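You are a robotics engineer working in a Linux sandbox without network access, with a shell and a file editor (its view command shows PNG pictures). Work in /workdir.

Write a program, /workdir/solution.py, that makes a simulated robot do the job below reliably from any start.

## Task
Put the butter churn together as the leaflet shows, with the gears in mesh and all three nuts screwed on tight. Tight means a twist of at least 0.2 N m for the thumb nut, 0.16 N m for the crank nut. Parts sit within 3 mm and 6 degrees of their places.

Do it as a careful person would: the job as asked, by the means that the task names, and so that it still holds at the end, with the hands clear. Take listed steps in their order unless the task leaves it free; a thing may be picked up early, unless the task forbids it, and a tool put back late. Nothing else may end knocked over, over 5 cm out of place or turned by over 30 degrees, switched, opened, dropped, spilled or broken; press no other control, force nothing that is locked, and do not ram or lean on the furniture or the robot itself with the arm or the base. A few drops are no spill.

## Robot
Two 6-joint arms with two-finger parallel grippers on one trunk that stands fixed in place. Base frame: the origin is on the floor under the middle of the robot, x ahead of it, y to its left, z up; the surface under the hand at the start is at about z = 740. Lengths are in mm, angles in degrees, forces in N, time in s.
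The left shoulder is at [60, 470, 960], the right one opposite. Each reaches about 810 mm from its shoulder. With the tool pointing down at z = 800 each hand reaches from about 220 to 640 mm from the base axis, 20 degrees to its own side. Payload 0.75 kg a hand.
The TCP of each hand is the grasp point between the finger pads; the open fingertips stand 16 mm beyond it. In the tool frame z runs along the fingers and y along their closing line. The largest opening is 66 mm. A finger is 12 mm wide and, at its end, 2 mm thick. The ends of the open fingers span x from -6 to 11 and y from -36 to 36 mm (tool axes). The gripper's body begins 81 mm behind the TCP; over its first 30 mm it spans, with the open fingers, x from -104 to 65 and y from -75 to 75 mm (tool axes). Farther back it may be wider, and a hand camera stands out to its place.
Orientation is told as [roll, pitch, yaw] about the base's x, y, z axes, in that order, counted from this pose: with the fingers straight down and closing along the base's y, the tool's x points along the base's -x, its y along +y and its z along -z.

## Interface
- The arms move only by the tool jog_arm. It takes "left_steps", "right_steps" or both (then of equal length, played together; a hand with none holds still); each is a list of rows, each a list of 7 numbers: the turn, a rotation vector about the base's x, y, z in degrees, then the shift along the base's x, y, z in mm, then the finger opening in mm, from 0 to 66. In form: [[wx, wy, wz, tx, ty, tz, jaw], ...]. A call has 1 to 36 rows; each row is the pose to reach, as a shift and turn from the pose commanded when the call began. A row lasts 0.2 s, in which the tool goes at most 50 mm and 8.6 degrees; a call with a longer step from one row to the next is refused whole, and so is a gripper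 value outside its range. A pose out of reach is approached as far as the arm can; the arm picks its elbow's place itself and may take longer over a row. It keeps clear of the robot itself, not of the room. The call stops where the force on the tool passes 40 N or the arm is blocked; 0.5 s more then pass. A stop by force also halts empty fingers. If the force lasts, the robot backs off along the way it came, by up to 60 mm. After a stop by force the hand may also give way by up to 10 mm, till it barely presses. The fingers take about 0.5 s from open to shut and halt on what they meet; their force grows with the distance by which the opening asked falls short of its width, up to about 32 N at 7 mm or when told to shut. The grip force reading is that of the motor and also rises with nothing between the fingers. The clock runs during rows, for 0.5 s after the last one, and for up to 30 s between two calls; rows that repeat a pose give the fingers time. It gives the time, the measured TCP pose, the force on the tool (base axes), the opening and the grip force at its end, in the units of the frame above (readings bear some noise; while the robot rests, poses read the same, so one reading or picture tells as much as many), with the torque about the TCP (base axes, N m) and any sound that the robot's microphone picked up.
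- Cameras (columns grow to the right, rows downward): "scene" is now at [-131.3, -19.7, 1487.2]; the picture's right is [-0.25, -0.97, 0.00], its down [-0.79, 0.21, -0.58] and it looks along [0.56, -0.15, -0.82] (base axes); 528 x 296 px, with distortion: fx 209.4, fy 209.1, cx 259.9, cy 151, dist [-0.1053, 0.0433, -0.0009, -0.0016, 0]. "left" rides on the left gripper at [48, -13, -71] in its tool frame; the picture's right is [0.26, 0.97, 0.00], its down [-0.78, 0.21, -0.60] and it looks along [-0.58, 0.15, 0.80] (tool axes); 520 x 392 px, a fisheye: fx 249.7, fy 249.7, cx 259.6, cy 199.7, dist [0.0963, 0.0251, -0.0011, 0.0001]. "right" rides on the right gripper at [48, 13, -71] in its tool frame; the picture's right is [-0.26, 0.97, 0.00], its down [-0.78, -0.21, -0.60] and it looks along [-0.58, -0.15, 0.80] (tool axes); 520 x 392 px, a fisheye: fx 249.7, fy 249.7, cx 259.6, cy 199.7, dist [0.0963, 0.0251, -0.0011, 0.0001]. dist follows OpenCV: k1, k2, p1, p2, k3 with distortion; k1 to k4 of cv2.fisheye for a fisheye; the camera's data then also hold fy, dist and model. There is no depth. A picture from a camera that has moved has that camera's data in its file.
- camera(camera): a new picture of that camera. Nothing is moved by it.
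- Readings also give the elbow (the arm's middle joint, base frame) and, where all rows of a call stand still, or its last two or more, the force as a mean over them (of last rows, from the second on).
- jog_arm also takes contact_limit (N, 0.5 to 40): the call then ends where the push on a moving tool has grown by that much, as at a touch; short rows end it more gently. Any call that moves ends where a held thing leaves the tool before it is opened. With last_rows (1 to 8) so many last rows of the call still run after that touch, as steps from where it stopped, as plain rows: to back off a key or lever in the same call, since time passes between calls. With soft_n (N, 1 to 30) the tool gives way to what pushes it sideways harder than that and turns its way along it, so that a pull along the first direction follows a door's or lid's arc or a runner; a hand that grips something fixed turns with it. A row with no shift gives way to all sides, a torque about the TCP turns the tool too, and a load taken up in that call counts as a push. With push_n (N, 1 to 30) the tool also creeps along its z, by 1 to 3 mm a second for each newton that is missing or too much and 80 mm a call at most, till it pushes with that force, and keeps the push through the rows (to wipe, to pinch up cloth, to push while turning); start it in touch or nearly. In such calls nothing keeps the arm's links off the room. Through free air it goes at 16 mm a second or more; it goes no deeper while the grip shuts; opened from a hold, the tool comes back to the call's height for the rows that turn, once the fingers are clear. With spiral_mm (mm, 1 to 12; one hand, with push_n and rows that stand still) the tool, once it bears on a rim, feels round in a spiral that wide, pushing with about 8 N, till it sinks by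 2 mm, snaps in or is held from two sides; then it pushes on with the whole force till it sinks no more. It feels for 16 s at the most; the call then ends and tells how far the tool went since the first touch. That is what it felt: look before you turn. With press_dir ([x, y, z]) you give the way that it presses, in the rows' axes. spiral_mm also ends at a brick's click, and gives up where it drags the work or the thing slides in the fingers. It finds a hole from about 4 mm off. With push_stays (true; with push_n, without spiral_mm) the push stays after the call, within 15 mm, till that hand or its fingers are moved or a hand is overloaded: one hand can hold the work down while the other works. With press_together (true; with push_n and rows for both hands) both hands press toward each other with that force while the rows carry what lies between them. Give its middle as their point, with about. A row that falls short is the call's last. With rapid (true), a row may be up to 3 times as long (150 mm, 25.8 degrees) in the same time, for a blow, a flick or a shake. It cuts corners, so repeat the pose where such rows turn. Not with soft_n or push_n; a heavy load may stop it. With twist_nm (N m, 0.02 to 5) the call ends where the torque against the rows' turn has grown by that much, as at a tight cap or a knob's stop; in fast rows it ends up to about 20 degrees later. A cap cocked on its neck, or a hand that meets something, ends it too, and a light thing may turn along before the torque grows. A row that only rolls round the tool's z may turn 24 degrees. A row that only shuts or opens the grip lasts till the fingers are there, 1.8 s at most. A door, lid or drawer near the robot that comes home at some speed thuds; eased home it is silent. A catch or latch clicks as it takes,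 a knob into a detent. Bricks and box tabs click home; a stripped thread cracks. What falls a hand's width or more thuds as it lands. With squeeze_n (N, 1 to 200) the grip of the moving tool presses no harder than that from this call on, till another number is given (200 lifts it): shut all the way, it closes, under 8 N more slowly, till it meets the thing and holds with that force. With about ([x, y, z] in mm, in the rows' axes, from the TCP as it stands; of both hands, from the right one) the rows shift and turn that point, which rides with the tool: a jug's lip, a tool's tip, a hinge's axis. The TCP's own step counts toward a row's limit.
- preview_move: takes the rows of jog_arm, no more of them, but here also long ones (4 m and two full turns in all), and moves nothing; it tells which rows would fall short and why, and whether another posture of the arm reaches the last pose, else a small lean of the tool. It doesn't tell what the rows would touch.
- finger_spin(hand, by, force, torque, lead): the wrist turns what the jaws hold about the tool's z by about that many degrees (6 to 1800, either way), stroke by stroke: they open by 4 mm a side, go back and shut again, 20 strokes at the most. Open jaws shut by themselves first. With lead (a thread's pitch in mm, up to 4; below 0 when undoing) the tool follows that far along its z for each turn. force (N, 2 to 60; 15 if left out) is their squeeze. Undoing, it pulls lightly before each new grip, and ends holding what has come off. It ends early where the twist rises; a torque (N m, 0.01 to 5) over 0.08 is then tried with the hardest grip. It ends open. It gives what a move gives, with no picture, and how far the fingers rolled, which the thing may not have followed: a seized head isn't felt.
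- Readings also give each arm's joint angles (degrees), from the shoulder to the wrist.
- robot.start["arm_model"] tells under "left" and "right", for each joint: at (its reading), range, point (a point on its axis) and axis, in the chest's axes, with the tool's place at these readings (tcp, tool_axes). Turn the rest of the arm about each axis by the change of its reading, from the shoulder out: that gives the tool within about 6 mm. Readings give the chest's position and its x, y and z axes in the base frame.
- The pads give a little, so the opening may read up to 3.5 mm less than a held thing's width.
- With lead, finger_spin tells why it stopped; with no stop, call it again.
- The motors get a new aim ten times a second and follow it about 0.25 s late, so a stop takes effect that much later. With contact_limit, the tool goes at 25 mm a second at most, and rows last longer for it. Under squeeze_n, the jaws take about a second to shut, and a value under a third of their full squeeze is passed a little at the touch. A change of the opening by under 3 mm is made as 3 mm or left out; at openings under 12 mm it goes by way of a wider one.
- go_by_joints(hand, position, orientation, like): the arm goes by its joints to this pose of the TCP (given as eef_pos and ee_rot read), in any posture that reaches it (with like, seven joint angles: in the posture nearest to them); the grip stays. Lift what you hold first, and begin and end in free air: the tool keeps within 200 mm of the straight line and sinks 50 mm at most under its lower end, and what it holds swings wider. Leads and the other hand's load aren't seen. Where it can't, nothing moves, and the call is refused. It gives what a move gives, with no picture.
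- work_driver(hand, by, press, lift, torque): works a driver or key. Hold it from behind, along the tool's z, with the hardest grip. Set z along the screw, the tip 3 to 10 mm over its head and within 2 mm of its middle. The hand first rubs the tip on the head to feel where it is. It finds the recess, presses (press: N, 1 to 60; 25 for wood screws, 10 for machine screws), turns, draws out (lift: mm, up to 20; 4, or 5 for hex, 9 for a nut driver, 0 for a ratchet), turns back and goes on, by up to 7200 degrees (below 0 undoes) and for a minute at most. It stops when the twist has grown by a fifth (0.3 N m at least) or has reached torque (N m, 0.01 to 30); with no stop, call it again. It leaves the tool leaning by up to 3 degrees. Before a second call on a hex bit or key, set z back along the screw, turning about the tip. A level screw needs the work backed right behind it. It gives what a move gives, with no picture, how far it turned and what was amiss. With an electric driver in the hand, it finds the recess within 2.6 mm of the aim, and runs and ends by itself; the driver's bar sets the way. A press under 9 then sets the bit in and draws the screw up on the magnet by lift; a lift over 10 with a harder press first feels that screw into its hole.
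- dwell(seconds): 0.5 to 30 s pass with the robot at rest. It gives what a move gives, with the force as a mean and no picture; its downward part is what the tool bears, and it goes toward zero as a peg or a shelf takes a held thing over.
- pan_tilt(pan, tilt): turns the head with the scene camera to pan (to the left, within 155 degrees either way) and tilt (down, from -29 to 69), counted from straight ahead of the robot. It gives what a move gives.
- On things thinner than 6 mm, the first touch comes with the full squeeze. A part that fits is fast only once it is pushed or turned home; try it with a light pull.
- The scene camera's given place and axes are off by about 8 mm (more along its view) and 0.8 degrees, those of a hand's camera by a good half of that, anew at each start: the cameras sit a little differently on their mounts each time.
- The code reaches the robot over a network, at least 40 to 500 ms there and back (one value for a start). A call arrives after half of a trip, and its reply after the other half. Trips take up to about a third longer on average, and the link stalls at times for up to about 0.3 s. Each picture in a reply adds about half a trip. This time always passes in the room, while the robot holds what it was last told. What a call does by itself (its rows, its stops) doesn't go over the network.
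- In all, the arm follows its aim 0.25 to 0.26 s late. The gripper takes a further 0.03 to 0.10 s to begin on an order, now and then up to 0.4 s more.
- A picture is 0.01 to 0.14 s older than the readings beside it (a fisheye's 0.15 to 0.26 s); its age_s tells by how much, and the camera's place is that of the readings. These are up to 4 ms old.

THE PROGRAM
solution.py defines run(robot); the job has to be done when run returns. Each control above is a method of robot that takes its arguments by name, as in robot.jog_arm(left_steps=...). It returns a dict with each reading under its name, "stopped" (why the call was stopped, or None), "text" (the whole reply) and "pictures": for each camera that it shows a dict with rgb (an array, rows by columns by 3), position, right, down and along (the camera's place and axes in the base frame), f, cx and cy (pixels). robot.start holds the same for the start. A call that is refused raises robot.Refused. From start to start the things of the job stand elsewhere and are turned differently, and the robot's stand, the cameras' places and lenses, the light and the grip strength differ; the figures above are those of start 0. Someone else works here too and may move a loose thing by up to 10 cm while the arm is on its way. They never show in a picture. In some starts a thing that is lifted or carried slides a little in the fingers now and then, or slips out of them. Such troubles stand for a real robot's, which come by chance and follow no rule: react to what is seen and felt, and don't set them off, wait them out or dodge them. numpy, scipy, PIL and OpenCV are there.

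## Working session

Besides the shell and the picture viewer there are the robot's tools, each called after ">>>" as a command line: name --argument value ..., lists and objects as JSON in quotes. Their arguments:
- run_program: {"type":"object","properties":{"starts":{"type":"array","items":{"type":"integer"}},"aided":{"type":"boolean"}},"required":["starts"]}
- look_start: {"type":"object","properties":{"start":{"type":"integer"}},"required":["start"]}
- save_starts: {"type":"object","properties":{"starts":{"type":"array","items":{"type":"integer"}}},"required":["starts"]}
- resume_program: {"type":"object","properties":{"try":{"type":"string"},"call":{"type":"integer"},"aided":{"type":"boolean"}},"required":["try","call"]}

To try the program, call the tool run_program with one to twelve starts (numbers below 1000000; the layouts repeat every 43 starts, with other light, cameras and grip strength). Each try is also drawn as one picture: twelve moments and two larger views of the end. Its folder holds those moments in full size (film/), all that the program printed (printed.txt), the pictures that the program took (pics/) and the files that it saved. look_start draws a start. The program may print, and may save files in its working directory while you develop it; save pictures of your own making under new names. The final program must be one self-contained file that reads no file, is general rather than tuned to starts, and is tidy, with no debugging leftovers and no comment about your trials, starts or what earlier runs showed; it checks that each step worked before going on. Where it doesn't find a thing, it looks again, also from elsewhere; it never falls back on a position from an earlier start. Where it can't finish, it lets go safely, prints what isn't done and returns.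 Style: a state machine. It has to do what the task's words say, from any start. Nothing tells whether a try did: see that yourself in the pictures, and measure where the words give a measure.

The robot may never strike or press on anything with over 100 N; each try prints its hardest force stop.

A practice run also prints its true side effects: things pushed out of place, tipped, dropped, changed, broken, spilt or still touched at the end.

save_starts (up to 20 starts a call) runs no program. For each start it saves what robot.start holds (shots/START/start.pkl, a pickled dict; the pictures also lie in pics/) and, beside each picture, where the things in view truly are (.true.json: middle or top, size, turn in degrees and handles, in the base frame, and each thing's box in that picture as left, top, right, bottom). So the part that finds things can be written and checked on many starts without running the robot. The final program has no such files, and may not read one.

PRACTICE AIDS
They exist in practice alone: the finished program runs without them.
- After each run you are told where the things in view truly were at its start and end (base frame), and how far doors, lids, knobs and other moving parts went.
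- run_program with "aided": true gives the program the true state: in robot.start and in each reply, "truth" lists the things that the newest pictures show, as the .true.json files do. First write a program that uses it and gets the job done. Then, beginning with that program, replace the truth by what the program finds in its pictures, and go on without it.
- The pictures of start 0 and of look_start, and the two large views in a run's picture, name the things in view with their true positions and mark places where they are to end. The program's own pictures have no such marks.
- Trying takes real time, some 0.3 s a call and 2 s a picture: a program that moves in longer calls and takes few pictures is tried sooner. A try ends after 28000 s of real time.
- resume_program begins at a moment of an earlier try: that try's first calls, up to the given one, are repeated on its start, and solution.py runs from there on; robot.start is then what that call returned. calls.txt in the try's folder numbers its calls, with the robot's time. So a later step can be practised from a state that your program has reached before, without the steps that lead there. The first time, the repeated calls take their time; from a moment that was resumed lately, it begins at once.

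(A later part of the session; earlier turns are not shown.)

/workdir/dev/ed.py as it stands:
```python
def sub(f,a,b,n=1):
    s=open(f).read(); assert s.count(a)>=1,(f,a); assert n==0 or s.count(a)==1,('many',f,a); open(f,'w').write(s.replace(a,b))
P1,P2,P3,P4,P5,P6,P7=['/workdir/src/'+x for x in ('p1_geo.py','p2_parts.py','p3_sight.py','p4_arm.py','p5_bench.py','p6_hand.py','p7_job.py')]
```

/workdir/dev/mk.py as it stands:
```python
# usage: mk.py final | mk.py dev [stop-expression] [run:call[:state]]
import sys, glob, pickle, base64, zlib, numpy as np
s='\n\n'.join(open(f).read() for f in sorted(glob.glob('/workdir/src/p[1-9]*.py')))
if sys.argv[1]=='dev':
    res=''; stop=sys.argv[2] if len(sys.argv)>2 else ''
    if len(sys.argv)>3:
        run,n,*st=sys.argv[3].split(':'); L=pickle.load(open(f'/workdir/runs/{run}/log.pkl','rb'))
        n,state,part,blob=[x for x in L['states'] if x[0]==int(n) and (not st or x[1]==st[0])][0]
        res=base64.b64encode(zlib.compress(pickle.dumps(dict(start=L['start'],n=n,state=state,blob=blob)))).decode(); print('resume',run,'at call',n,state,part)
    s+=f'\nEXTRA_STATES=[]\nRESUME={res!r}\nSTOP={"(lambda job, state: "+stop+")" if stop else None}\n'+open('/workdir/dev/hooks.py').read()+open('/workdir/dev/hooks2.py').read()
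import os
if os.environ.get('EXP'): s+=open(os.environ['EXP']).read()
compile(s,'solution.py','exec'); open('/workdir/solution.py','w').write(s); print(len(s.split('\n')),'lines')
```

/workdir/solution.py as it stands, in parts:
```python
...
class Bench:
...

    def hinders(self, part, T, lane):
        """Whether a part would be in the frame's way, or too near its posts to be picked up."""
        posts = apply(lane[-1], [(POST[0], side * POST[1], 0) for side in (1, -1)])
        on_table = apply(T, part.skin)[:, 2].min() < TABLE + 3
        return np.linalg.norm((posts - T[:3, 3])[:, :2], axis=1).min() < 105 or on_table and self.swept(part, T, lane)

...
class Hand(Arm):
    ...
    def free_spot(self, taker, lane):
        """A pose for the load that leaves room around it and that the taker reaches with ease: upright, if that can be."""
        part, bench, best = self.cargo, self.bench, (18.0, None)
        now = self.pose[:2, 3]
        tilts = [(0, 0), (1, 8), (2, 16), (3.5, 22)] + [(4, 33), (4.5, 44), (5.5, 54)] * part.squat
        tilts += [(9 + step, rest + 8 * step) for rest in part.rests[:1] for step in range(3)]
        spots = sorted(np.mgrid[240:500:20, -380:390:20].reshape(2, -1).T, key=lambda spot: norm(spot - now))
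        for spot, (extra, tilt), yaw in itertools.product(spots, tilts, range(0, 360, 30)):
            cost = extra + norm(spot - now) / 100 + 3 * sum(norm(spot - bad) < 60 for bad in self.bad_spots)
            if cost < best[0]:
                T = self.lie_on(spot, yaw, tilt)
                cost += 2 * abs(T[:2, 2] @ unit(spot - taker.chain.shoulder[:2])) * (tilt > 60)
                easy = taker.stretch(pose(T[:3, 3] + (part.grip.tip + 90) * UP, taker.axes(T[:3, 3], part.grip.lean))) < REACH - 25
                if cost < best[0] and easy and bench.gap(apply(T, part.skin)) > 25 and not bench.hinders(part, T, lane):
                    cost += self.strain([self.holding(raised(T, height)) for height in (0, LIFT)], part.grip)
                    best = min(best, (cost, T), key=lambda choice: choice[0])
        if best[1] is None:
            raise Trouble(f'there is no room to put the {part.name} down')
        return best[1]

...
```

```bash
cd /workdir/dev; cat ed.py; cat > e.py <<'EOF'
from ed import *
sub(P5, '''    def hinders(self, part, T, lane):
''', '''    def hinders(self, part, T, lane, margin=0.0):
''')
sub(P5, '''.min() < 105 or on_table''', '''.min() < 105 + margin or on_table''')
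sub(P6, '''not bench.hinders(part, T, lane):''', '''not bench.hinders(part, T, lane, 12):''')
EOF
python3 e.py; python3 mk.py dev "job.setbacks[job.part]>=5"; python3 -c "
import ast;ast.parse(open('../solution.py').read())"; grep -c . ../solution.py; cat sm.py
```

```text
def sub(f,a,b,n=1):
    s=open(f).read(); assert s.count(a)>=1,(f,a); assert n==0 or s.count(a)==1,('many',f,a); open(f,'w').write(s.replace(a,b))
P1,P2,P3,P4,P5,P6,P7=['/workdir/src/'+x for x in ('p1_geo.py','p2_parts.py','p3_sight.py','p4_arm.py','p5_bench.py','p6_hand.py','p7_job.py')]
2315 lines
1941
# compact summary: sm.py run [starts]
import sys,glob,re
run=sys.argv[1]; dirs=[f'/workdir/runs/{run}_start{s}' for s in sys.argv[2:]] or sorted(glob.glob(f'/workdir/runs/{run}_start*'),key=lambda d:int(d.split('start')[-1]))
AB={'first thumb nut':'n1','second thumb nut':'n2','small gear':'sg','large gear':'lg','crank nut':'cn','crank':'cr','paddle':'pd','bridge':'br','jar':'jar','lid':'lid'}
for d in dirs:
    out=[]; cur=None; F=''
    for l in open(d+'/out.txt'):
        m=re.match(r'== (\d+) (\w+) (.*?) ?t=',l)
        if m:
            if cur: out.append(cur[0]+(f":{cur[1]}p" if cur[1] else '')+(f"F{cur[2]:.0f}" if cur[2]>11 else '')+cur[3]); cur=None
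            n,st,p=m.groups()
            if st=='put_on': cur=[AB[p],0,0,'']
            elif st in('set_aside','survey','locate','resume','give_up'): out.append(f"[{st[:6]}{n}]")
        elif cur and re.match(r'\s+\d+ (peck|dip|slide)',l):
            cur[1]+=' peck ' in l; f=re.search(r'F \[(.*?)\]',l); cur[2]=max(cur[2],max(abs(float(x)) for x in f.group(1).split()))
        elif ' wrench ' in l: out.append('w'+l.split()[2][1:])
        elif 'clasp post' in l: F=l.split()[-1]
        elif not l.startswith((' ','==')) and 'discover' not in l and l.strip():
            if cur: out.append(cur[0]+f":{cur[1]}p"); cur=None
            out.append(f"<{n} {l.strip()[:60]}>")
    print(d.split('_')[-1][5:],F,' '.join(out)[:900])
```

>>> run_program --starts '[20,21,22,23,24,25,26,27,28,29]' --aided true

```text
start 20: the program ran to its end; ended at 1325 s after 743 calls; force stops 0; side effects: none; picture: runs/044_start20/film.png
truly, at the start (base frame, mm): churn frame middle [523.0, 40.0, 814.0], turned -90.0 degrees; churn jar middle [591.0, 201.0, 796.0], turned -90.0 degrees; churn paddle middle [620.0, 479.0, 817.0], turned 42.0 degrees; churn lid middle [589.0, 334.0, 759.0], turned -90.0 degrees; churn bridge middle [578.0, -180.0, 768.0], turned -90.0 degrees; small gear middle [538.0, -112.0, 754.0], turned -90.0 degrees; large gear middle [456.0, -128.0, 760.0], turned -90.0 degrees; crank middle [433.0, -258.0, 763.0], turned -90.0 degrees; thumb nut middle [593.0, -308.0, 753.0], turned -90.0 degrees; thumb nut middle [491.0, -277.0, 753.0], turned -138.0 degrees; crank nut middle [491.0, -210.0, 755.0], turned -117.0 degrees; enamel tray middle [518.0, -210.0, 747.0], turned -90.0 degrees; enamel tray middle [589.0, 320.0, 750.0], turned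 -90.0 degrees; butter churn leaflet middle [748.0, 40.0, 873.0], turned -90.0 degrees
truly, at the end (base frame, mm): churn frame middle [284.0, -47.0, 814.0], turned -98.0 degrees; churn jar middle [285.0, -48.0, 802.0], turned -141.0 degrees; churn paddle middle [285.0, -47.0, 829.0], turned -29.0 degrees; churn lid middle [285.0, -48.0, 859.0], turned -144.0 degrees; churn bridge middle [275.0, -45.0, 895.0], turned -99.0 degrees; small gear middle [284.0, -47.0, 890.0], turned -121.0 degrees; large gear middle [243.0, -40.0, 895.0], turned -78.0 degrees; crank middle [244.0, -43.0, 919.0], turned -77.0 degrees; thumb nut middle [315.0, 13.0, 888.0], turned 169.0 degrees; thumb nut middle [297.0, -114.0, 888.0], turned 96.0 degrees; crank nut middle [243.0, -41.0, 919.0], turned -130.0 degrees; enamel tray middle [518.0, -210.0, 747.0], turned -90.0 degrees; enamel tray middle [589.0, 320.0, 750.0], turned -90.0 degrees; coffee jug middle [627.0, 700.0, 975.0], turned 0.0 degrees
truly, parts that move: radio tuning knob turns from 0 (shut) to 270 (open) degrees: 0 at the start, 0 to 0 on the way, 0 at the end; radio volume knob turns from 0 (shut) to 270 (open) degrees: 0 at the start, 0 to 0 on the way, 0 at the end
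The churn is put together. calls 743 cpu 153 MB 161

start 21: the program ran to its end; ended at 1313 s after 660 calls; force stops 0; side effects: none; picture: runs/044_start21/film.png
truly, at the start (base frame, mm): churn frame middle [523.0, -10.0, 814.0], turned -90.0 degrees; churn jar middle [591.0, 151.0, 796.0], turned -90.0 degrees; churn paddle middle [548.0, 407.0, 817.0], turned -178.0 degrees; churn lid middle [589.0, 284.0, 759.0], turned -90.0 degrees; churn bridge middle [578.0, -230.0, 768.0], turned -90.0 degrees; small gear middle [538.0, -162.0, 754.0], turned -90.0 degrees; large gear middle [456.0, -178.0, 760.0], turned -90.0 degrees; crank middle [283.0, -376.0, 757.0], turned 98.0 degrees; thumb nut middle [604.0, -375.0, 753.0], turned 168.0 degrees; thumb nut middle [454.0, -309.0, 753.0], turned -150.0 degrees; crank nut middle [467.0, -260.0, 755.0], turned 77.0 degrees; tablet dish middle [490.0, 845.0, 910.0], turned 180.0 degrees; coffee jug middle [627.0, 650.0, 975.0], turned 0.0 degrees; enamel tray middle [518.0, -260.0, 747.0], turned -90.0 degrees; right buffet top drawer middle [575.0, 850.0, 776.0], slid to 0.0 (shut 0.0, open 290.0); radio volume knob middle [749.0, 638.0, 956.0], turned to 0.0 degrees (shut 0.0, open 270.0)
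truly, at the end (base frame, mm): churn frame middle [293.0, -47.0, 814.0], turned -96.0 degrees; churn jar middle [294.0, -47.0, 802.0], turned -131.0 degrees; churn paddle middle [294.0, -47.0, 829.0], turned 122.0 degrees; churn lid middle [294.0, -47.0, 859.0], turned -138.0 degrees; churn bridge middle [284.0, -45.0, 895.0], turned -96.0 degrees; small gear middle [294.0, -47.0, 890.0], turned -148.0 degrees; large gear middle [252.0, -42.0, 895.0], turned -75.0 degrees; crank middle [251.0, -39.0, 919.0], turned 105.0 degrees; thumb nut middle [321.0, 15.0, 888.0], turned -141.0 degrees; thumb nut middle [309.0, -113.0, 888.0], turned 89.0 degrees; crank nut middle [251.0, -42.0, 919.0], turned 61.0 degrees; enamel tray middle [518.0, -260.0, 747.0], turned -90.0 degrees; enamel tray middle [589.0, 270.0, 750.0], turned -90.0 degrees; coffee jug middle [627.0, 650.0, 975.0], turned 0.0 degrees
truly, parts that move: right buffet top drawer slides from 0 (shut) to 290 (open) mm: 0 at the start, 0 to 0 on the way, 0 at the end; radio volume knob turns from 0 (shut) to 270 (open) degrees: 0 at the start, 0 to 0 on the way, 0 at the end; radio tuning knob turns from 0 (shut) to 270 (open) degrees: 0 at the start, 0 to 0 on the way, 0 at the end
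The churn is put together. calls 660 cpu 144 MB 147

start 22: the program ran to its end; ended at 1106 s after 675 calls; force stops 0; side effects: none; picture: runs/044_start22/film.png
truly, at the start (base frame, mm): churn frame middle [532.0, -14.0, 814.0], turned -94.0 degrees; churn jar middle [591.0, 151.0, 796.0], turned -90.0 degrees; churn paddle middle [548.0, 413.0, 817.0], turned 43.0 degrees; churn lid middle [589.0, 284.0, 759.0], turned -90.0 degrees; churn bridge middle [578.0, -230.0, 768.0], turned -90.0 degrees; small gear middle [538.0, -162.0, 754.0], turned -90.0 degrees; large gear middle [456.0, -178.0, 760.0], turned -90.0 degrees; crank middle [314.0, -293.0, 757.0], turned 87.0 degrees; thumb nut middle [484.0, -246.0, 753.0], turned -177.0 degrees; thumb nut middle [528.0, -358.0, 753.0], turned -90.0 degrees; crank nut middle [483.0, -304.0, 755.0], turned 0.0 degrees; enamel tray middle [518.0, -260.0, 747.0], turned -90.0 degrees; enamel tray middle [589.0, 270.0, 750.0], turned -90.0 degrees; butter churn leaflet middle [748.0, -10.0, 873.0], turned -90.0 degrees
truly, at the end (base frame, mm): churn frame middle [290.0, -49.0, 814.0], turned -96.0 degrees; churn jar middle [291.0, -49.0, 802.0], turned -136.0 degrees; churn paddle middle [291.0, -50.0, 829.0], turned -21.0 degrees; churn lid middle [291.0, -49.0, 859.0], turned -141.0 degrees; churn bridge middle [280.0, -48.0, 895.0], turned -96.0 degrees; small gear middle [291.0, -49.0, 890.0], turned -111.0 degrees; large gear middle [249.0, -44.0, 895.0], turned -104.0 degrees; crank middle [250.0, -41.0, 919.0], turned 76.0 degrees; thumb nut middle [305.0, -114.0, 888.0], turned 62.0 degrees; thumb nut middle [318.0, 13.0, 888.0], turned -167.0 degrees; crank nut middle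 [248.0, -45.0, 919.0], turned 71.0 degrees; enamel tray middle [518.0, -260.0, 747.0], turned -90.0 degrees; enamel tray middle [589.0, 270.0, 750.0], turned -90.0 degrees; coffee jug middle [627.0, 650.0, 975.0], turned 0.0 degrees
truly, parts that move: radio tuning knob turns from 0 (shut) to 270 (open) degrees: 0 at the start, 0 to 0 on the way, 0 at the end; radio volume knob turns from 0 (shut) to 270 (open) degrees: 0 at the start, 0 to 0 on the way, 0 at the end
The churn is put together. calls 675 cpu 149 MB 150

start 23: the program ran to its end; ended at 1424 s after 771 calls; force stops 0; side effects: none; picture: runs/044_start23/film.png
truly, at the start (base frame, mm): churn frame middle [520.0, 85.0, 814.0], turned -87.0 degrees; churn jar middle [591.0, 251.0, 796.0], turned -90.0 degrees; churn paddle middle [604.0, 533.0, 817.0], turned 110.0 degrees; churn lid middle [589.0, 384.0, 759.0], turned -90.0 degrees; churn bridge middle [578.0, -130.0, 768.0], turned -90.0 degrees; small gear middle [538.0, -62.0, 754.0], turned -90.0 degrees; large gear middle [456.0, -78.0, 760.0], turned -90.0 degrees; crank middle [322.0, -176.0, 757.0], turned 80.0 degrees; thumb nut middle [605.0, -310.0, 747.0], turned 139.0 degrees; thumb nut middle [477.0, -269.0, 753.0], turned 88.0 degrees; crank nut middle [498.0, -180.0, 755.0], turned -90.0 degrees; coffee jug middle [627.0, 750.0, 975.0], turned 0.0 degrees; enamel tray middle [518.0, -160.0, 747.0], turned -90.0 degrees; tablet dish middle [490.0, 945.0, 910.0], turned 180.0 degrees; right buffet top drawer middle [575.0, 950.0, 776.0], slid to 0.0 (shut 0.0, open 290.0); radio volume knob middle [749.0, 738.0, 956.0], turned to 0.0 degrees (shut 0.0, open 270.0)
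truly, at the end (base frame, mm): churn frame middle [292.0, -50.0, 814.0], turned -103.0 degrees; churn jar middle [293.0, -50.0, 802.0], turned -135.0 degrees; churn paddle middle [293.0, -50.0, 829.0], turned 29.0 degrees; churn lid middle [294.0, -50.0, 859.0], turned -140.0 degrees; churn bridge middle [283.0, -47.0, 895.0], turned -103.0 degrees; small gear middle [294.0, -50.0, 890.0], turned -152.0 degrees; large gear middle [252.0, -40.0, 895.0], turned -83.0 degrees; crank middle [252.0, -36.0, 919.0], turned 97.0 degrees; thumb nut middle [328.0, 8.0, 888.0], turned 18.0 degrees; thumb nut middle [300.0, -117.0, 888.0], turned -99.0 degrees; crank nut middle [251.0, -40.0, 919.0], turned -119.0 degrees; enamel tray middle [589.0, 370.0, 750.0], turned -90.0 degrees; enamel tray middle [518.0, -160.0, 747.0], turned -90.0 degrees
truly, parts that move: right buffet top drawer slides from 0 (shut) to 290 (open) mm: 0 at the start, 0 to 0 on the way, 0 at the end; radio volume knob turns from 0 (shut) to 270 (open) degrees: 0 at the start, 0 to 0 on the way, 0 at the end; radio tuning knob turns from 0 (shut) to 270 (open) degrees: 0 at the start, 0 to 0 on the way, 0 at the end
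find: the paddle is gone from its place
pick: the paddle is not where it was
The churn is put together. calls 771 cpu 316 MB 171

start 24: the program ran to its end; ended at 1443 s after 685 calls; force stops 0; side effects: none; picture: runs/044_start24/film.png
truly, at the start (base frame, mm): churn frame middle [523.0, -60.0, 814.0], turned -90.0 degrees; churn jar middle [591.0, 101.0, 796.0], turned -90.0 degrees; churn paddle middle [547.0, 361.0, 817.0], turned -116.0 degrees; churn lid middle [589.0, 234.0, 759.0], turned -90.0 degrees; churn bridge middle [578.0, -280.0, 768.0], turned -90.0 degrees; small gear middle [538.0, -212.0, 754.0], turned -90.0 degrees; large gear middle [456.0, -228.0, 760.0], turned -90.0 degrees; crank middle [311.0, -323.0, 757.0], turned 38.0 degrees; thumb nut middle [618.0, -388.0, 753.0], turned 177.0 degrees; thumb nut middle [478.0, -392.0, 753.0], turned -162.0 degrees; crank nut middle [564.0, -384.0, 755.0], turned 5.0 degrees; tablet dish middle [490.0, 795.0, 910.0], turned 180.0 degrees; coffee jug middle [627.0, 600.0, 975.0], turned 0.0 degrees; enamel tray middle [518.0, -310.0, 747.0], turned -90.0 degrees; right buffet top drawer middle [575.0, 800.0, 776.0], slid to 0.0 (shut 0.0, open 290.0); radio volume knob middle [749.0, 588.0, 956.0], turned to 0.0 degrees (shut 0.0, open 270.0)
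truly, at the end (base frame, mm): churn frame middle [291.0, -51.0, 814.0], turned -91.0 degrees; churn jar middle [291.0, -53.0, 802.0], turned -94.0 degrees; churn paddle middle [292.0, -53.0, 829.0], turned -173.0 degrees; churn lid middle [292.0, -53.0, 859.0], turned -145.0 degrees; churn bridge middle [282.0, -52.0, 895.0], turned -91.0 degrees; small gear middle [292.0, -53.0, 890.0], turned -83.0 degrees; large gear middle [249.0, -51.0, 895.0], turned -83.0 degrees; crank middle [249.0, -48.0, 919.0], turned 97.0 degrees; thumb nut middle [314.0, 12.0, 888.0], turned 146.0 degrees; thumb nut middle [312.0, -116.0, 888.0], turned 93.0 degrees; crank nut middle [249.0, -51.0, 919.0], turned -6.0 degrees; enamel tray middle [518.0, -310.0, 747.0], turned -90.0 degrees; coffee jug middle [627.0, 600.0, 975.0], turned 0.0 degrees; enamel tray middle [589.0, 220.0, 750.0], turned -90.0 degrees
truly, parts that move: right buffet top drawer slides from 0 (shut) to 290 (open) mm: 0 at the start, 0 to 0 on the way, 0 at the end; radio volume knob turns from 0 (shut) to 270 (open) degrees: 0 at the start, 0 to 0 on the way, 0 at the end; radio tuning knob turns from 0 (shut) to 270 (open) degrees: 0 at the start, 0 to 0 on the way, 0 at the end
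The churn is put together. calls 685 cpu 152 MB 159

start 25: the program ran to its end; ended at 1164 s after 691 calls; force stops 0; side effects: none; picture: runs/044_start25/film.png
truly, at the start (base frame, mm): churn frame middle [523.0, -10.0, 814.0], turned -90.0 degrees; churn jar middle [591.0, 151.0, 796.0], turned -90.0 degrees; churn paddle middle [555.0, 395.0, 817.0], turned -98.0 degrees; churn lid middle [589.0, 284.0, 759.0], turned -90.0 degrees; churn bridge middle [578.0, -230.0, 768.0], turned -90.0 degrees; small gear middle [538.0, -162.0, 754.0], turned -90.0 degrees; large gear middle [456.0, -178.0, 760.0], turned -90.0 degrees; crank middle [352.0, -266.0, 757.0], turned -66.0 degrees; thumb nut middle [593.0, -358.0, 753.0], turned -90.0 degrees; thumb nut middle [514.0, -359.0, 753.0], turned -6.0 degrees; crank nut middle [485.0, -246.0, 755.0], turned -151.0 degrees; enamel tray middle [518.0, -260.0, 747.0], turned -90.0 degrees; enamel tray middle [589.0, 270.0, 750.0], turned -90.0 degrees
truly, at the end (base frame, mm): churn frame middle [299.0, -46.0, 814.0], turned -99.0 degrees; churn jar middle [300.0, -45.0, 802.0], turned -135.0 degrees; churn paddle middle [300.0, -45.0, 829.0], turned -156.0 degrees; churn lid middle [300.0, -45.0, 859.0], turned -138.0 degrees; churn bridge middle [289.0, -44.0, 895.0], turned -99.0 degrees; small gear middle [300.0, -46.0, 890.0], turned 24.0 degrees; large gear middle [257.0, -39.0, 895.0], turned -76.0 degrees; crank middle [261.0, -38.0, 919.0], turned 14.0 degrees; thumb nut middle [311.0, -113.0, 888.0], turned 179.0 degrees; thumb nut middle [331.0, 13.0, 888.0], turned -67.0 degrees; crank nut middle [257.0, -39.0, 919.0], turned -123.0 degrees; enamel tray middle [518.0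, -260.0, 747.0], turned -90.0 degrees; coffee jug middle [627.0, 650.0, 975.0], turned 0.0 degrees; enamel tray middle [588.0, 270.0, 750.0], turned -90.0 degrees
truly, parts that move: radio tuning knob turns from 0 (shut) to 270 (open) degrees: 0 at the start, 0 to 0 on the way, 0 at the end; radio volume knob turns from 0 (shut) to 270 (open) degrees: 0 at the start, 0 to 0 on the way, 0 at the end
pick: the second thumb nut slipped out of the right hand
The churn is put together. calls 691 cpu 150 MB 149

start 26: the program ran to its end; ended at 1157 s after 654 calls; force stops 0; side effects: none; picture: runs/044_start26/film.png
truly, at the start (base frame, mm): churn frame middle [522.0, -66.0, 814.0], turned -93.0 degrees; churn jar middle [591.0, 101.0, 796.0], turned -90.0 degrees; churn paddle middle [589.0, 348.0, 817.0], turned -90.0 degrees; churn lid middle [589.0, 234.0, 759.0], turned -90.0 degrees; churn bridge middle [578.0, -280.0, 768.0], turned -90.0 degrees; small gear middle [538.0, -212.0, 754.0], turned -90.0 degrees; large gear middle [456.0, -228.0, 760.0], turned -90.0 degrees; crank middle [296.0, -317.0, 757.0], turned -82.0 degrees; thumb nut middle [618.0, -384.0, 753.0], turned 100.0 degrees; thumb nut middle [453.0, -375.0, 753.0], turned -28.0 degrees; crank nut middle [498.0, -330.0, 755.0], turned -90.0 degrees; enamel tray middle [518.0, -310.0, 747.0], turned -90.0 degrees; enamel tray middle [589.0, 220.0, 750.0], turned -90.0 degrees; butter churn leaflet middle [748.0, -60.0, 873.0], turned -90.0 degrees
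truly, at the end (base frame, mm): churn frame middle [285.0, -58.0, 814.0], turned -93.0 degrees; churn jar middle [285.0, -57.0, 802.0], turned -116.0 degrees; churn paddle middle [285.0, -57.0, 829.0], turned -147.0 degrees; churn lid middle [285.0, -57.0, 859.0], turned -129.0 degrees; churn bridge middle [275.0, -57.0, 895.0], turned -93.0 degrees; small gear middle [285.0, -58.0, 890.0], turned 33.0 degrees; large gear middle [243.0, -55.0, 895.0], turned -83.0 degrees; crank middle [244.0, -58.0, 919.0], turned -83.0 degrees; thumb nut middle [310.0, 4.0, 888.0], turned 61.0 degrees; thumb nut middle [304.0, -123.0, 888.0], turned -139.0 degrees; crank nut middle [243.0, -55.0, 919.0], turned -93.0 degrees; enamel tray middle [518.0, -310.0, 747.0], turned -90.0 degrees; coffee jug middle [627.0, 600.0, 975.0], turned 0.0 degrees; enamel tray middle [588.0, 220.0, 750.0], turned -90.0 degrees
truly, parts that move: radio tuning knob turns from 0 (shut) to 270 (open) degrees: 0 at the start, 0 to 0 on the way, 0 at the end; radio volume knob turns from 0 (shut) to 270 (open) degrees: 0 at the start, 0 to 0 on the way, 0 at the end
pick: the first thumb nut is not where it was
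The churn is put together. calls 654 cpu 149 MB 149

start 27: the program ran to its end; ended at 1228 s after 737 calls; force stops 0; side effects: none; picture: runs/044_start27/film.png
truly, at the start (base frame, mm): churn frame middle [523.0, -10.0, 814.0], turned -90.0 degrees; churn jar middle [591.0, 151.0, 796.0], turned -90.0 degrees; churn paddle middle [549.0, 390.0, 817.0], turned -77.0 degrees; churn lid middle [589.0, 284.0, 759.0], turned -90.0 degrees; churn bridge middle [570.0, -218.0, 768.0], turned -78.0 degrees; small gear middle [517.0, -160.0, 754.0], turned -78.0 degrees; large gear middle [440.0, -193.0, 760.0], turned -78.0 degrees; crank middle [247.0, -266.0, 757.0], turned -72.0 degrees; thumb nut middle [612.0, -341.0, 753.0], turned -78.0 degrees; thumb nut middle [570.0, -353.0, 753.0], turned -75.0 degrees; crank nut middle [504.0, -374.0, 755.0], turned -55.0 degrees; tablet dish middle [490.0, 845.0, 910.0], turned 180.0 degrees; coffee jug middle [627.0, 650.0, 975.0], turned 0.0 degrees; right buffet top drawer middle [575.0, 850.0, 776.0], slid to 0.0 (shut 0.0, open 290.0); radio volume knob middle [749.0, 638.0, 956.0], turned to 0.0 degrees (shut 0.0, open 270.0); radio tuning knob middle [749.0, 591.0, 956.0], turned to 0.0 degrees (shut 0.0, open 270.0)
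truly, at the end (base frame, mm): churn frame middle [283.0, -50.0, 814.0], turned -95.0 degrees; churn jar middle [284.0, -50.0, 802.0], turned -124.0 degrees; churn paddle middle [284.0, -50.0, 829.0], turned -132.0 degrees; churn lid middle [284.0, -50.0, 859.0], turned -137.0 degrees; churn bridge middle [274.0, -49.0, 895.0], turned -95.0 degrees; small gear middle [283.0, -50.0, 890.0], turned -132.0 degrees; large gear middle [242.0, -46.0, 895.0], turned -69.0 degrees; crank middle [243.0, -49.0, 919.0], turned -70.0 degrees; thumb nut middle [311.0, 12.0, 888.0], turned 175.0 degrees; thumb nut middle [299.0, -116.0, 888.0], turned -141.0 degrees; crank nut middle [241.0, -46.0, 919.0], turned 22.0 degrees; enamel tray middle [518.0, -260.0, 747.0], turned -78.0 degrees; coffee jug middle [627.0, 650.0, 975.0], turned 0.0 degrees; enamel tray middle [589.0, 270.0, 750.0], turned -90.0 degrees
truly, parts that move: right buffet top drawer slides from 0 (shut) to 290 (open) mm: 0 at the start, 0 to 0 on the way, 0 at the end; radio volume knob turns from 0 (shut) to 270 (open) degrees: 0 at the start, 0 to 0 on the way, 0 at the end; radio tuning knob turns from 0 (shut) to 270 (open) degrees: 0 at the start, 0 to 0 on the way, 0 at the end
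pick: the first thumb nut slipped out of the right hand
The churn is put together. calls 737 cpu 149 MB 150

start 28: the program ran to its end; ended at 1156 s after 683 calls; force stops 0; side effects: none; picture: runs/044_start28/film.png
truly, at the start (base frame, mm): churn frame middle [523.0, -60.0, 814.0], turned -90.0 degrees; churn jar middle [591.0, 101.0, 796.0], turned -90.0 degrees; churn paddle middle [589.0, 348.0, 817.0], turned -90.0 degrees; churn lid middle [589.0, 234.0, 759.0], turned -90.0 degrees; churn bridge middle [578.0, -280.0, 768.0], turned -90.0 degrees; small gear middle [538.0, -212.0, 754.0], turned -90.0 degrees; large gear middle [456.0, -228.0, 760.0], turned -90.0 degrees; crank middle [433.0, -358.0, 763.0], turned -90.0 degrees; thumb nut middle [593.0, -408.0, 753.0], turned -90.0 degrees; thumb nut middle [504.0, -329.0, 753.0], turned -68.0 degrees; crank nut middle [478.0, -380.0, 755.0], turned 4.0 degrees; enamel tray middle [518.0, -310.0, 747.0], turned -90.0 degrees; enamel tray middle [589.0, 220.0, 750.0], turned -90.0 degrees
truly, at the end (base frame, mm): churn frame middle [293.0, -53.0, 814.0], turned -92.0 degrees; churn jar middle [293.0, -53.0, 802.0], turned -115.0 degrees; churn paddle middle [293.0, -53.0, 829.0], turned -149.0 degrees; churn lid middle [293.0, -53.0, 859.0], turned -139.0 degrees; churn bridge middle [283.0, -52.0, 895.0], turned -92.0 degrees; small gear middle [293.0, -53.0, 890.0], turned 27.0 degrees; large gear middle [251.0, -50.0, 895.0], turned -79.0 degrees; crank middle [251.0, -53.0, 919.0], turned -76.0 degrees; thumb nut middle [317.0, 10.0, 888.0], turned -175.0 degrees; thumb nut middle [313.0, -118.0, 888.0], turned 175.0 degrees; crank nut middle [250.0, -51.0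, 919.0], turned 17.0 degrees; enamel tray middle [518.0, -310.0, 747.0], turned -90.0 degrees; coffee jug middle [627.0, 600.0, 975.0], turned 0.0 degrees; enamel tray middle [589.0, 220.0, 750.0], turned -90.0 degrees
truly, parts that move: radio tuning knob turns from 0 (shut) to 270 (open) degrees: 0 at the start, 0 to 0 on the way, 0 at the end; radio volume knob turns from 0 (shut) to 270 (open) degrees: 0 at the start, 0 to 0 on the way, 0 at the end
The churn is put together. calls 683 cpu 182 MB 163

start 29: the program ran to its end; ended at 1193 s after 727 calls; force stops 1, the hardest at 40 N; side effects: none; picture: runs/044_start29/film.png
truly, at the start (base frame, mm): churn frame middle [523.0, -60.0, 814.0], turned -90.0 degrees; churn jar middle [591.0, 101.0, 796.0], turned -90.0 degrees; churn paddle middle [598.0, 382.0, 817.0], turned -177.0 degrees; churn lid middle [589.0, 234.0, 759.0], turned -90.0 degrees; churn bridge middle [578.0, -280.0, 768.0], turned -90.0 degrees; small gear middle [538.0, -212.0, 754.0], turned -90.0 degrees; large gear middle [456.0, -228.0, 760.0], turned -90.0 degrees; crank middle [288.0, -336.0, 757.0], turned 88.0 degrees; thumb nut middle [501.0, -291.0, 753.0], turned -176.0 degrees; thumb nut middle [528.0, -408.0, 753.0], turned -90.0 degrees; crank nut middle [482.0, -333.0, 755.0], turned 11.0 degrees; enamel tray middle [518.0, -310.0, 747.0], turned -90.0 degrees; enamel tray middle [589.0, 220.0, 750.0], turned -90.0 degrees; butter churn leaflet middle [751.0, -64.0, 873.0], turned -90.0 degrees
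truly, at the end (base frame, mm): churn frame middle [299.0, -55.0, 814.0], turned -91.0 degrees; churn jar middle [299.0, -54.0, 802.0], turned -114.0 degrees; churn paddle middle [299.0, -55.0, 829.0], turned 127.0 degrees; churn lid middle [299.0, -54.0, 859.0], turned -134.0 degrees; churn bridge middle [289.0, -54.0, 895.0], turned -91.0 degrees; small gear middle [299.0, -55.0, 890.0], turned -141.0 degrees; large gear middle [257.0, -53.0, 895.0], turned -84.0 degrees; crank middle [257.0, -50.0, 919.0], turned 97.0 degrees; thumb nut middle [320.0, -119.0, 888.0], turned 74.0 degrees; thumb nut middle [322.0, 9.0, 888.0], turned -161.0 degrees; crank nut middle [256.0, -53.0, 919.0], turned -3.0 degrees; enamel tray middle [518.0, -310.0, 747.0], turned -90.0 degrees; coffee jug middle [627.0, 600.0, 975.0], turned 0.0 degrees; enamel tray middle [589.0, 220.0, 750.0], turned -90.0 degrees; radio tuning knob middle [749.0, 541.0, 956.0], turned to 0.0 degrees (shut 0.0, open 270.0)
truly, parts that move: radio tuning knob turns from 0 (shut) to 270 (open) degrees: 0 at the start, 0 to 0 on the way, 0 at the end; radio volume knob turns from 0 (shut) to 270 (open) degrees: 0 at the start, 0 to 0 on the way, 0 at the end
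draw_in: the right arm was stopped: stopped in row 1 (left hand): the force on the tool passed its limit at 40
The churn is put together. calls 727 cpu 173 MB 155
```

```bash
cd /workdir/dev; python3 sm.py 044; grep -n "^==" ../runs/044_start29/out.txt | head -12 | cut -c1-150; grep -n -B12 -A6 "was stopped" ../runs/044_start29/out.txt | cut -c1-200
```

```text
20 21.4 [locate4] [survey28] [locate101] jar pd lid br n1 w.25 n2 w.31 sg:1p lg cr cn w.29 <743 The churn is put together.>
21 33.2 [locate4] [survey28] [locate76] jar pd:1p lid:3p br:1p n1 w.41 n2 w.36 sg lg:1p cr cn w.28 <660 The churn is put together.>
22 31.3 [locate4] [survey28] [locate80] jar pd:1p lid br n1 w.31 n2 w.34 sg lg:7pF15 cr:1p cn w.28 <675 The churn is put together.>
23 23.3 [locate4] [survey28] [set_as75] [locate121] jar <184 find: the paddle is gone from its place> [survey192] <235 pick: the paddle is not where it was> pd:1p lid:1p br n1 w.34 n2F12 w.30 sg lg cr cn:1p w.26 <771 The churn is put together.>
24 28.6 [locate4] [survey28] [locate95] jar:1p pd lid:1p br n1 w.31 n2 w.32 sg lg cr cn w.33 <685 The churn is put together.>
25 25.2 [locate4] [survey28] [locate77] jar:3p pd lid br n1 w.28 <357 pick: the second thumb nut slipped out of the right hand> n2 w.32 sg:1p lg cr cn:1p w.28 <691 The churn is put together.>
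26 33.0 [locate4] [survey28] [locate82] jar pd:1p lid:1p br <244 pick: the first thumb nut is not where it was> n1 w.33 n2 w.37 sg:1p lgF12 cr cn w.32 <654 The churn is put together.>
27 21.4 [locate4] [survey28] [locate75] jarF12 pd:1p lid br <239 pick: the first thumb nut slipped out of the right hand> n1 w.30 n2F12 w.27 sg:1pF12 lg cr cnF12 w.26 <737 The churn is put together.>
28 33.3 [locate4] [survey28] [locate97] jar pd:1p lidF12 br n1 w.35 n2F14 w.33 sg lg:1p cr:1p cn w.30 <683 The churn is put together.>
29 31.5 [locate4] [survey28] <43 draw_in: the right arm was stopped: stopped in row 1 (left h> [locate70] [locate140] jar pd:1p lid:5pF12 br:1p n1 w.45 n2F13 w.36 sg lg:1p cr:2p cn:1p w.32 <727 The churn is put together.>
1:== 0 start  t=0.0 real=0
2:== 4 locate jar t=7.9 real=3
12:== 28 survey jar t=53.2 real=39
14:== 43 draw_in  t=75.4 real=471
26:== 62 recover  t=130.6 real=493
29:== 70 locate jar t=142.4 real=499
39:== 98 draw_in  t=199.2 real=555
50:== 140 locate jar t=259.1 real=585
60:== 166 aim jar t=315.8 real=629
62:== 169 find jar t=322.7 real=632
65:== 171 pick jar t=326.4 real=634
76:== 185 put_on jar t=341.9 real=644
13-43 discover tray [ 513 -312  740] | tray [582 217 740] | jar [589 101 746] err [-2.3 -0.2  0. ] | paddle [595 381 746] err [-3.1 -1.1  0. ] 0.1 | lid [585 233 746] err [-4.  -0.7  0. ] | bridge [ 5
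14-== 43 draw_in  t=75.4 real=471
15-  grasp left frame at [519. -62. 740.] cost 0.7 lean 32 tip 75 open 46 world 32 j [-20.  48.  39.] room 10.9 stretch 576
16-  46 see frame 0.81/496/2.16 by [ 0.  -0.2  1.   0.1 -0.1  0.2] err [-3.5 -1.9  1. ] 0.3
17-  48 see frame 0.83/449/2.20 by [-0.3  0.1  0.5  0.  -0.1  0.1] err [-3.8 -1.9  1.4] 0.4
18-  grasp right frame at [519. -62. 741.] cost 1.0 lean 32 tip 75 open 46 world 32 j [-28.  33.  50.] room 30.0 stretch 496
19-  53 see frame 0.66/518/1.62 by [-0.  -0.7 -1.2  0.  -0.2  0.1] err [-3.8 -2.6  0.2] 0.6
20-  55 see frame 0.73/459/1.80 by [-0.7 -0.6  1.2 -0.3 -0.  -0.4] err [-4.5 -3.2  1.4] 0.2
21-  60 settle 4  [ 0.2  0.1  0.9 -0.2  0.4  0.4]
22-  61 clasp post 12.7 (11.0) force 30.9
23-  62 !! stopped in row 1 (left hand): the force on the tool passed its limit at 40 N (the readings are from after the stop) (hand on the other arm); the commanded pose is now the measured one []
24-  62 clasp post 12.7 (11.0) force 31.1
25:draw_in: the right arm was stopped: stopped in row 1 (left hand): the force on the tool passed its limit at 40 N (the readings are from after the stop) (hand on the other arm); the commanded pose i
26-== 62 recover  t=130.6 real=493
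27-  66 slide  gap  F [-1.  0. -5.] []
28-  70 slide  gap  F [ 0.  0. -5.] []
29-== 70 locate jar t=142.4 real=499
30-  79 see frame 0.72/735/1.93 by [ -2.7 -12.1  -2.3  -0.8  -0.4  -0.2] err [-3.  -2.1 -2.3] -0.2
31-  81 see frame 0.76/741/2.06 by [ 0.  -1.3  1.1  0.1  0.1  0.1] err [-3.8 -0.9  1.1] 0.1
```

```bash
cd /workdir; cat src/p4_arm.py
```

```text
# ---------------------------------------------------------------- arms

JOINTS = [0, 1, 3, 4, 5, 6]
FINE = [1, 3, 4]
PLAY = np.array([0.22, 0.6, 0.5, 0.15, 0.18, 0.35])
DROOP = np.array([0.0, 0.00127, 0.0015, 0.0, 0.0, 0.0])
REACH = 588.0
OPEN = 66.0


class Trouble(Exception):
    """A step did not work."""


def eased(count):
    """Shares of a way, row by row, that begin and end gently."""
    shares = np.arange(1, count + 1) / count
    return shares - 0.2 * np.sin(2 * np.pi * shares) / (2 * np.pi)


class Chain:
    """An arm's kinematics."""

    def __init__(self, model, chest):
        self.rest = np.array(model['at'])[JOINTS]
        self.limits = np.array(model['range'])[JOINTS]
        self.points = np.array(model['point'])[JOINTS] + chest
        self.axes = unit(np.array(model['axis'])[JOINTS])
        self.tool = pose(np.array(model['tcp']) + chest, Rotation.from_matrix(np.array(model['tool_axes']).T).as_matrix())
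        self.shoulder, self.sense = self.points[1], np.sign(self.axes[0, 2])
        self.hand = norm(self.tool[:3, 3] - self.points[4])

    def forward(self, joints):
        """The tool's pose, and a point and the direction of each joint's axis."""
        T, points, axes = np.eye(4), np.zeros((6, 3)), np.zeros((6, 3))
        for k, angle in enumerate(joints - self.rest):
            points[k], axes[k] = apply(T, self.points[k]), T[:3, :3] @ self.axes[k]
            R = turn(self.axes[k] * angle)
            T = T @ pose(self.points[k] - R @ self.points[k], R)
        return T @ self.tool, points, axes

    def slopes(self, joints, point=(0, 0, 0)):
        """The tool's pose, and how a point of the tool shifts and turns with each joint."""
        T, points, axes = self.forward(joints)
        return T, np.r_[np.radians(np.cross(axes, apply(T, point) - points)).T, axes.T]

    def load(self, joints):
        """The moment of the arm's own weight about each joint, in units of the hand's weight."""
        T, points, axes = self.forward(joints)
        masses = [(1, 0.6, (points[1] + points[2]) / 2), (2, 0.6, points[3]), (5, 1.0, (points[4] + T[:3, 3]) / 2)]
        return sum(-mass * np.cross(axes, place - points)[:, 2] * (np.arange(6) <= link) for link, mass, place in masses)

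    def wrist(self, T):
        return T[:3, 3] - self.hand * T[:3, 2]

    def inverse(self, goal, joints=None):
        if joints is None:
            heading = bearing(self.wrist(goal) - self.shoulder)
            joints = np.array([self.sense * heading, 30, 80, 0, 60, self.sense * wrap(heading - yaw_of(goal @ pose(axes=DOWN)))])
        for _ in range(30):
            T, J = self.slopes(joints)
            error = np.r_[goal[:3, 3] - T[:3, 3], turn_of(goal[:3, :3] @ T[:3, :3].T)]
            if np.abs(error).max() < 2e-3:
                break
            step = np.linalg.solve(J.T @ J + 1e-5 * np.eye(6), J.T @ error)
            joints = joints + step / max(1, np.abs(step).max() / 20)
        return joints


class Arm:
    """One arm with its camera. Poses are true ones: the readings put right by the calibration."""

    def __init__(self, robot, side):
        self.robot, self.side, start = robot, side, robot.start
        self.chain = Chain(start['arm_model'][side], np.array(start['chest position']))
        self.errors = np.zeros(8)
        self.take(start)
        self.aimed, self.sure, self.trail, self.jaw = self.joints, False, np.zeros(6), OPEN
        self.told_mount = inv(self.chain.forward(self.joints)[0]) @ Picture(start['pictures'][side]).told
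        self.mount, self.mount_support, self.cargo = self.told_mount, 0.0, None

    def take(self, reply):
        self.reply = reply
        read = {name: reply[f'{self.side}_{name}'] for name in ('eef_pos', 'ee_rot', 'joint angles', 'opening', 'ft_force')}
        axes = Rotation.from_euler('xyz', read['ee_rot'], degrees=True).as_matrix() @ DOWN
        self.joints = self.chain.inverse(pose(read['eef_pos'], axes), np.array(read['joint angles'])[JOINTS])
        self.opening, self.force = read['opening'], np.array(read['ft_force'])
        self.twist = float(axes[:, 2] @ reply[self.side + '_ft_torque'])

    def bent(self, joints, errors=None):
        """The links' true angles at these readings: each has an offset, and two give under the arm's weight."""
        errors = self.errors if errors is None else errors
        return joints + errors[:6] + np.r_[0, errors[6:], 0, 0, 0] * (self.chain.load(joints) - (0, 800, 350, 0, 0, 0)) / 1000

    @property
    def pose(self):
        return self.chain.forward(self.bent(self.joints))[0]

    def joints_for(self, goal, near=None):
        angles = self.chain.inverse(goal, None if near is None else near + self.errors[:6])
        return 2 * angles - self.errors[:6] - self.bent(angles - self.errors[:6])

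    def stretch(self, goal):
        return norm(self.chain.wrist(goal) - self.chain.shoulder)

    def meets_trunk(self, goal):
        x, _, z = apply(goal, [(0, 0, -self.chain.hand), (-100, 0, -self.chain.hand)]).T
        return (x + 0.5 * np.maximum(z - 990, 0)).min() < 175

    def axes(self, place, lean=0.0, roll=0.0):
        """Fingers down and leaning away from the shoulder; without roll the camera is on the shoulder's side."""
        heading = bearing(np.asarray(place) - self.chain.shoulder)
        return turn((0, 0, heading)) @ turn((0, -lean, 0)) @ turn((0, 0, roll)) @ DOWN

    # -- motion

    @property
    def slack(self):
        """How far each joint's aim lies beyond the one that would just hold it."""
        return self.aimed - self.aim(self.joints, 0)

    def aim(self, joints, slack):
        """The angles to command, so that the soft joints come to rest at these readings."""
        return joints - DROOP * self.chain.load(joints) - self.trail + slack

    def rows_for(self, aims):
        origin = self.chain.forward(self.aimed)[0]
        poses = [self.chain.forward(aim)[0] for aim in aims]
        return [[*map(float, turn_of(T[:3, :3] @ origin[:3, :3].T)), *map(float, (T - origin)[:3, 3]), self.jaw] for T in poses]

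    @staticmethod
    def taken_up(slack, change):
        """The slack that each joint needs to make its change; the shoulder may need more to lift the arm."""
        way = np.sign(change)
        most = PLAY * np.where(way * (0, 1, 0, 0, 0, 0) < 0, 2.5, 1.35)
        return np.where(way == 0, slack, way * np.clip(way * slack, PLAY, most))

    @property
    def dropped(self):
        return self.cargo is not None and self.opening < 0.6 * self.cargo.grip.width

    def account(self, reply, aim):
        self.take(reply)
        if 'out of reach' in reply['text'] or 'would meet the robot' in reply['text']:
            reply['stopped'] = reply['stopped'] or 'out of reach'
        self.aimed = self.joints if reply['stopped'] else aim
        self.sure &= not reply['stopped']
        if self.dropped:
            raise Trouble(f'the {self.cargo.name} slipped out of the {self.side} hand')
        return reply

    def anchor(self):
        """In free air: commands a whole pose, so that the aim is known exactly."""
        aim = self.aim(self.joints, 0)
        T = self.chain.forward(aim)[0]
        angles = Rotation.from_matrix(T[:3, :3] @ DOWN).as_euler('xyz', degrees=True)
        self.sure = True
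        self.account(self.robot.go_by_joints(hand=self.side, position=T[:3, 3].tolist(), orientation=angles.tolist()), aim)

    def way(self, goal):
        """Poses along the straight way to a goal, turning the way round that the last joint allows."""
        start, end = self.pose, self.joints_for(goal)
        swing = goal[:3, :3] @ start[:3, :3].T
        expected = self.chain.sense * (end[0] - self.joints[0] - wrap(end[5]) + self.joints[5])
        yaw = expected + wrap(yaw_of(swing) - expected)
        tilt = turn_of(turn((0, 0, -yaw)) @ swing)
        count = int(max(norm((goal - start)[:3, 3]), 3 * abs(yaw), 3 * norm(tilt)) / 20) + 2
        return [pose(start[:3, 3] + share * (goal - start)[:3, 3], turn((0, 0, share * yaw)) @ turn(share * tilt) @ start[:3, :3])
                for share in np.linspace(0, 1, count)]

    def course(self, poses, places):
        """Joint readings and slacks at these fractional places along a list of poses."""
        path, slacks, joints, slack = [], [], self.joints, self.slack
        for place in places:
            k = min(int(place), len(poses) - 2)
            before, joints = joints, self.joints_for(between(poses[k], poses[k + 1], place - k), joints)
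            way = np.sign(joints - before) * (np.abs(joints - before) > 0.05)
            slack = np.where(way == 0, slack, way * PLAY)
            path.append(joints)
            slacks.append(slack)
        return np.array(path), np.array(slacks)

    def play(self, path, slacks, hold=1):
        aims = [self.aim(joints, slack) for joints, slack in zip(path, slacks)]
        reply = self.account(self.robot.jog_arm(**{self.side + '_steps': self.rows_for(aims + aims[-1:] * hold)}), aims[-1])
        if reply['stopped']:
            raise Trouble(f'the {self.side} arm was stopped: {reply["stopped"]}')

    def follow(self, poses, pace):
        """Goes along poses through free air, and learns how the joints trail their aims."""
        if max(map(self.stretch, poses[1:])) > max(REACH + 10, self.stretch(poses[0])):
            raise Trouble(f'the {self.side} hand cannot reach {np.round(poses[-1][:3, 3])}')
        steps = [step_of(inv(A) @ B) for A, B in zip(poses, poses[1:])]
        lengths = np.cumsum([0] + [max(norm(step[:3]), 5 * norm(step[3:]), 1e-3) for step in steps])
        legs = int(lengths[-1] / (27 * pace)) + 1
        for leg in range(legs):
            shares = (leg + eased(int(1.2 * lengths[-1] / legs / pace + 1.5))) / legs
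            before = self.joints
            path, slacks = self.course(poses, np.interp(shares * lengths[-1], lengths, np.arange(len(poses))))
            self.play(path, slacks, hold=2)
            slack, moved = self.slack, np.abs(self.joints - before) > 1.5
            self.trail += np.where(moved, 0.5 * (slacks[-1] - slack), np.clip(slack, -1.35 * PLAY, 1.35 * PLAY) - slack)

    def travel(self, goal, pace=25.0):
        self.follow(self.way(goal), pace)

    def slide(self, goal):
        """A short straight move while the tool may be touching something."""
        self.play(*self.course([self.pose, goal], eased(int(norm((goal - self.pose)[:3, 3]) / 5) + 2)))

    def miss(self, goal, point):
        T = self.pose
        return np.r_[apply(goal, point) - apply(T, point), turn_of(goal[:3, :3] @ T[:3, :3].T)]

    def settle(self, goal, point=(0, 0, 0), within=(0.8, 1.5, 1.2), tries=8):
        """Creeps to a pose till a point of the tool is within (sideways, up or down, degrees) of its place."""
        rested = np.zeros(6, bool)
        for attempt in range(tries):
            error = self.miss(goal, point)
            roll = error[3:] @ self.pose[:3, 2]
            within = np.multiply(within, 1.15 if attempt > 2 else 1)
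            if norm(error[3:] - roll * self.pose[:3, 2]) > within[2] * (1 + (attempt > 1)) or norm(error[:2]) > 3 + within[0]:
                change = self.joints_for(goal, self.joints) - self.joints
            elif abs(error[2]) > within[1] or norm(error[:2]) > within[0] or abs(roll) > within[2]:
                change = self.change_for(error[:3], point) + np.r_[np.zeros(5), roll * self.chain.sense]
                change *= (1, abs(error[2]) > within[1], 1, 1, 1, abs(roll) > within[2] / 2)
            else:
                return True
            moving = np.abs(change) > 0.1
            slack = np.where(moving, self.taken_up(self.slack, change), self.slack * rested)
            self.shift(change * moving, slack)
            rested = ~moving
        return False

    def shift(self, change, slack):
        """A small move of the joints, which ends with this slack."""
        count = int(np.abs(change + slack - self.slack).sum() / 4) + 1
        shares = np.arange(1, count + 1)[:, None] / count
        self.play(self.joints + shares * change, self.slack + shares * (slack - self.slack))

    def relax(self):
        """Stops pressing on whatever the hand touches."""
        self.shift(np.zeros(6), np.zeros(6))

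    def change_for(self, shift, point):
        """Changes of the shoulder and wrist joints that shift a point of the tool."""
        change = np.zeros(6)
        change[FINE] = np.linalg.solve(self.chain.slopes(self.bent(self.joints), point)[1][:3, FINE], shift)
        return change

    def dip(self, shift, point):
        """Lowers a point of the tool from the shoulder, steering it with the wrist."""
        change = self.change_for(shift, point)
        slack = self.taken_up(self.slack, change * (np.abs(change) > 0.1))
        shares = np.linspace(0, 1, 6)[1:, None] ** np.array([1, 1, 1, 0.01, 0.01, 1])
        self.play(self.joints + shares * change, self.slack + shares * (slack - self.slack))

    def peck(self, shift, point, roll=0.0, lift=3.4):
        """Lifts off from the shoulder, and comes down again with the aim shifted."""
        change = self.change_for(shift, point) + np.r_[np.zeros(5), roll]
        path = [self.joints + share * change - np.r_[0, height * lift, 0, 0, 0, 0]
                for share, height in zip((0, 0, 0.5) + (1,) * 7, (0.5, 1, 1, 1, 1, 0.8, 0.6, 0.4, 0.2, 0))]
        self.play(path, [self.slack] * len(path))

    def roll(self, angle, pace=20.0, axis=0.0, **options):
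        """Turns the tool clockwise as seen from behind, about its own axis or one that lies so far along its x."""
        T, count = self.chain.forward(self.aimed)[0], int(np.ceil(abs(angle) / pace))
        angles = np.linspace(0, angle, count + 1)[1:]
        poses = [T @ upright(axis, 0, 0, part) @ pose((-axis, 0, 0)) for part in angles]
        rows = [[*map(float, T[:3, 2] * part), *map(float, (U - T)[:3, 3]), self.jaw] for part, U in zip(angles, poses)]
        aim = self.chain.inverse(poses[-1], self.aimed + np.r_[np.zeros(5), angle * self.chain.sense])
        return self.account(self.robot.jog_arm(**{self.side + '_steps': rows + rows[-1:]}, **options), aim)

    def grip(self, opening):
        self.jaw = float(np.clip(opening, 0, OPEN))
        self.play([self.joints], [self.slack], hold=2)
        return self.opening

    # -- camera

    def snap(self, gauge=False):
        picture = Picture(self.robot.camera(camera=self.side)['pictures'][self.side])
        if gauge:
            self.gauge_mount(picture)
        picture.mask(finger_shape(round(self.opening, 1)), inv(self.mount))
        picture.joints, picture.tool = self.joints, self.pose
        picture.camera = picture.tool @ self.mount
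        return picture

    def gauge_mount(self, picture):
        """Finds how the camera sits on the hand, from the clearest outline of the fingers so far."""
        fingers, told = finger_shape(round(self.opening, 1)), inv(self.told_mount)
        doubt = carry_over(self.told_mount) @ spread(3.5, 3.5, 5, 0.25, 0.25, 0.25) @ carry_over(self.told_mount).T
        for start in (hunt(picture, fingers, None, told, doubt, tries=300)[0], inv(self.mount)):
            fit = Fit(picture, fingers, start, told, doubt, contour=True)
            if fit.support > self.mount_support:
                self.mount, self.mount_support = inv(fit.pose), fit.support


ARM_DOUBT = spread(0.6, 0.6, 0.6, 0.15, 0.15, 0.15)


def calibrate(arms, sightings, marks):
    """Finds the arms' joint errors and the frame's places that best explain all sightings of the frame.

    A sighting is (arm, joints, fit, index of the frame's place); a mark is (x, y, yaw) of such a place.
    """
    deviation = np.r_[np.tile([3.0] * 6 + [1.0] * 2, len(arms)), np.tile([200.0, 200, 60], len(marks))]
    expected = np.r_[np.zeros(8 * len(arms)), np.ravel(marks)]
    state = np.r_[np.ravel([arm.errors for arm in arms]), np.ravel(marks)]
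    for _ in range(6):
        weights, pull = np.diag(deviation ** -2), (expected - state) / deviation ** 2
        for arm, joints, fit, mark in sightings:
            index = np.r_[8 * arms.index(arm) + np.arange(8), 8 * len(arms) + 3 * mark + np.arange(3)]

            def misfit(values):
                camera = arm.chain.forward(arm.bent(joints, values[:8]))[0] @ arm.mount
                return step_of(inv(camera @ fit.pose) @ upright(values[8], values[9], TABLE, values[10]))
            error = misfit(state[index])
            J = np.array([misfit(state[index] + step) - error for step in 0.01 * np.eye(11)]).T / 0.01
            lever = carry_over(inv(fit.pose))
            trust = np.linalg.inv(np.linalg.inv(fit.weights + 1e-4 * np.eye(6)) + lever @ ARM_DOUBT @ lever.T)
            fit.misfit = float(error @ trust @ error)
            trust = trust / np.sqrt(1 + fit.misfit / 20)
            weights[np.ix_(index, index)] += J.T @ trust @ J
            pull[index] -= J.T @ trust @ error
        state = state + np.linalg.solve(weights, pull)
    for k, arm in enumerate(arms):
        arm.errors = state[8 * k:8 * k + 8]
    return state[8 * len(arms):].reshape(-1, 3)
```

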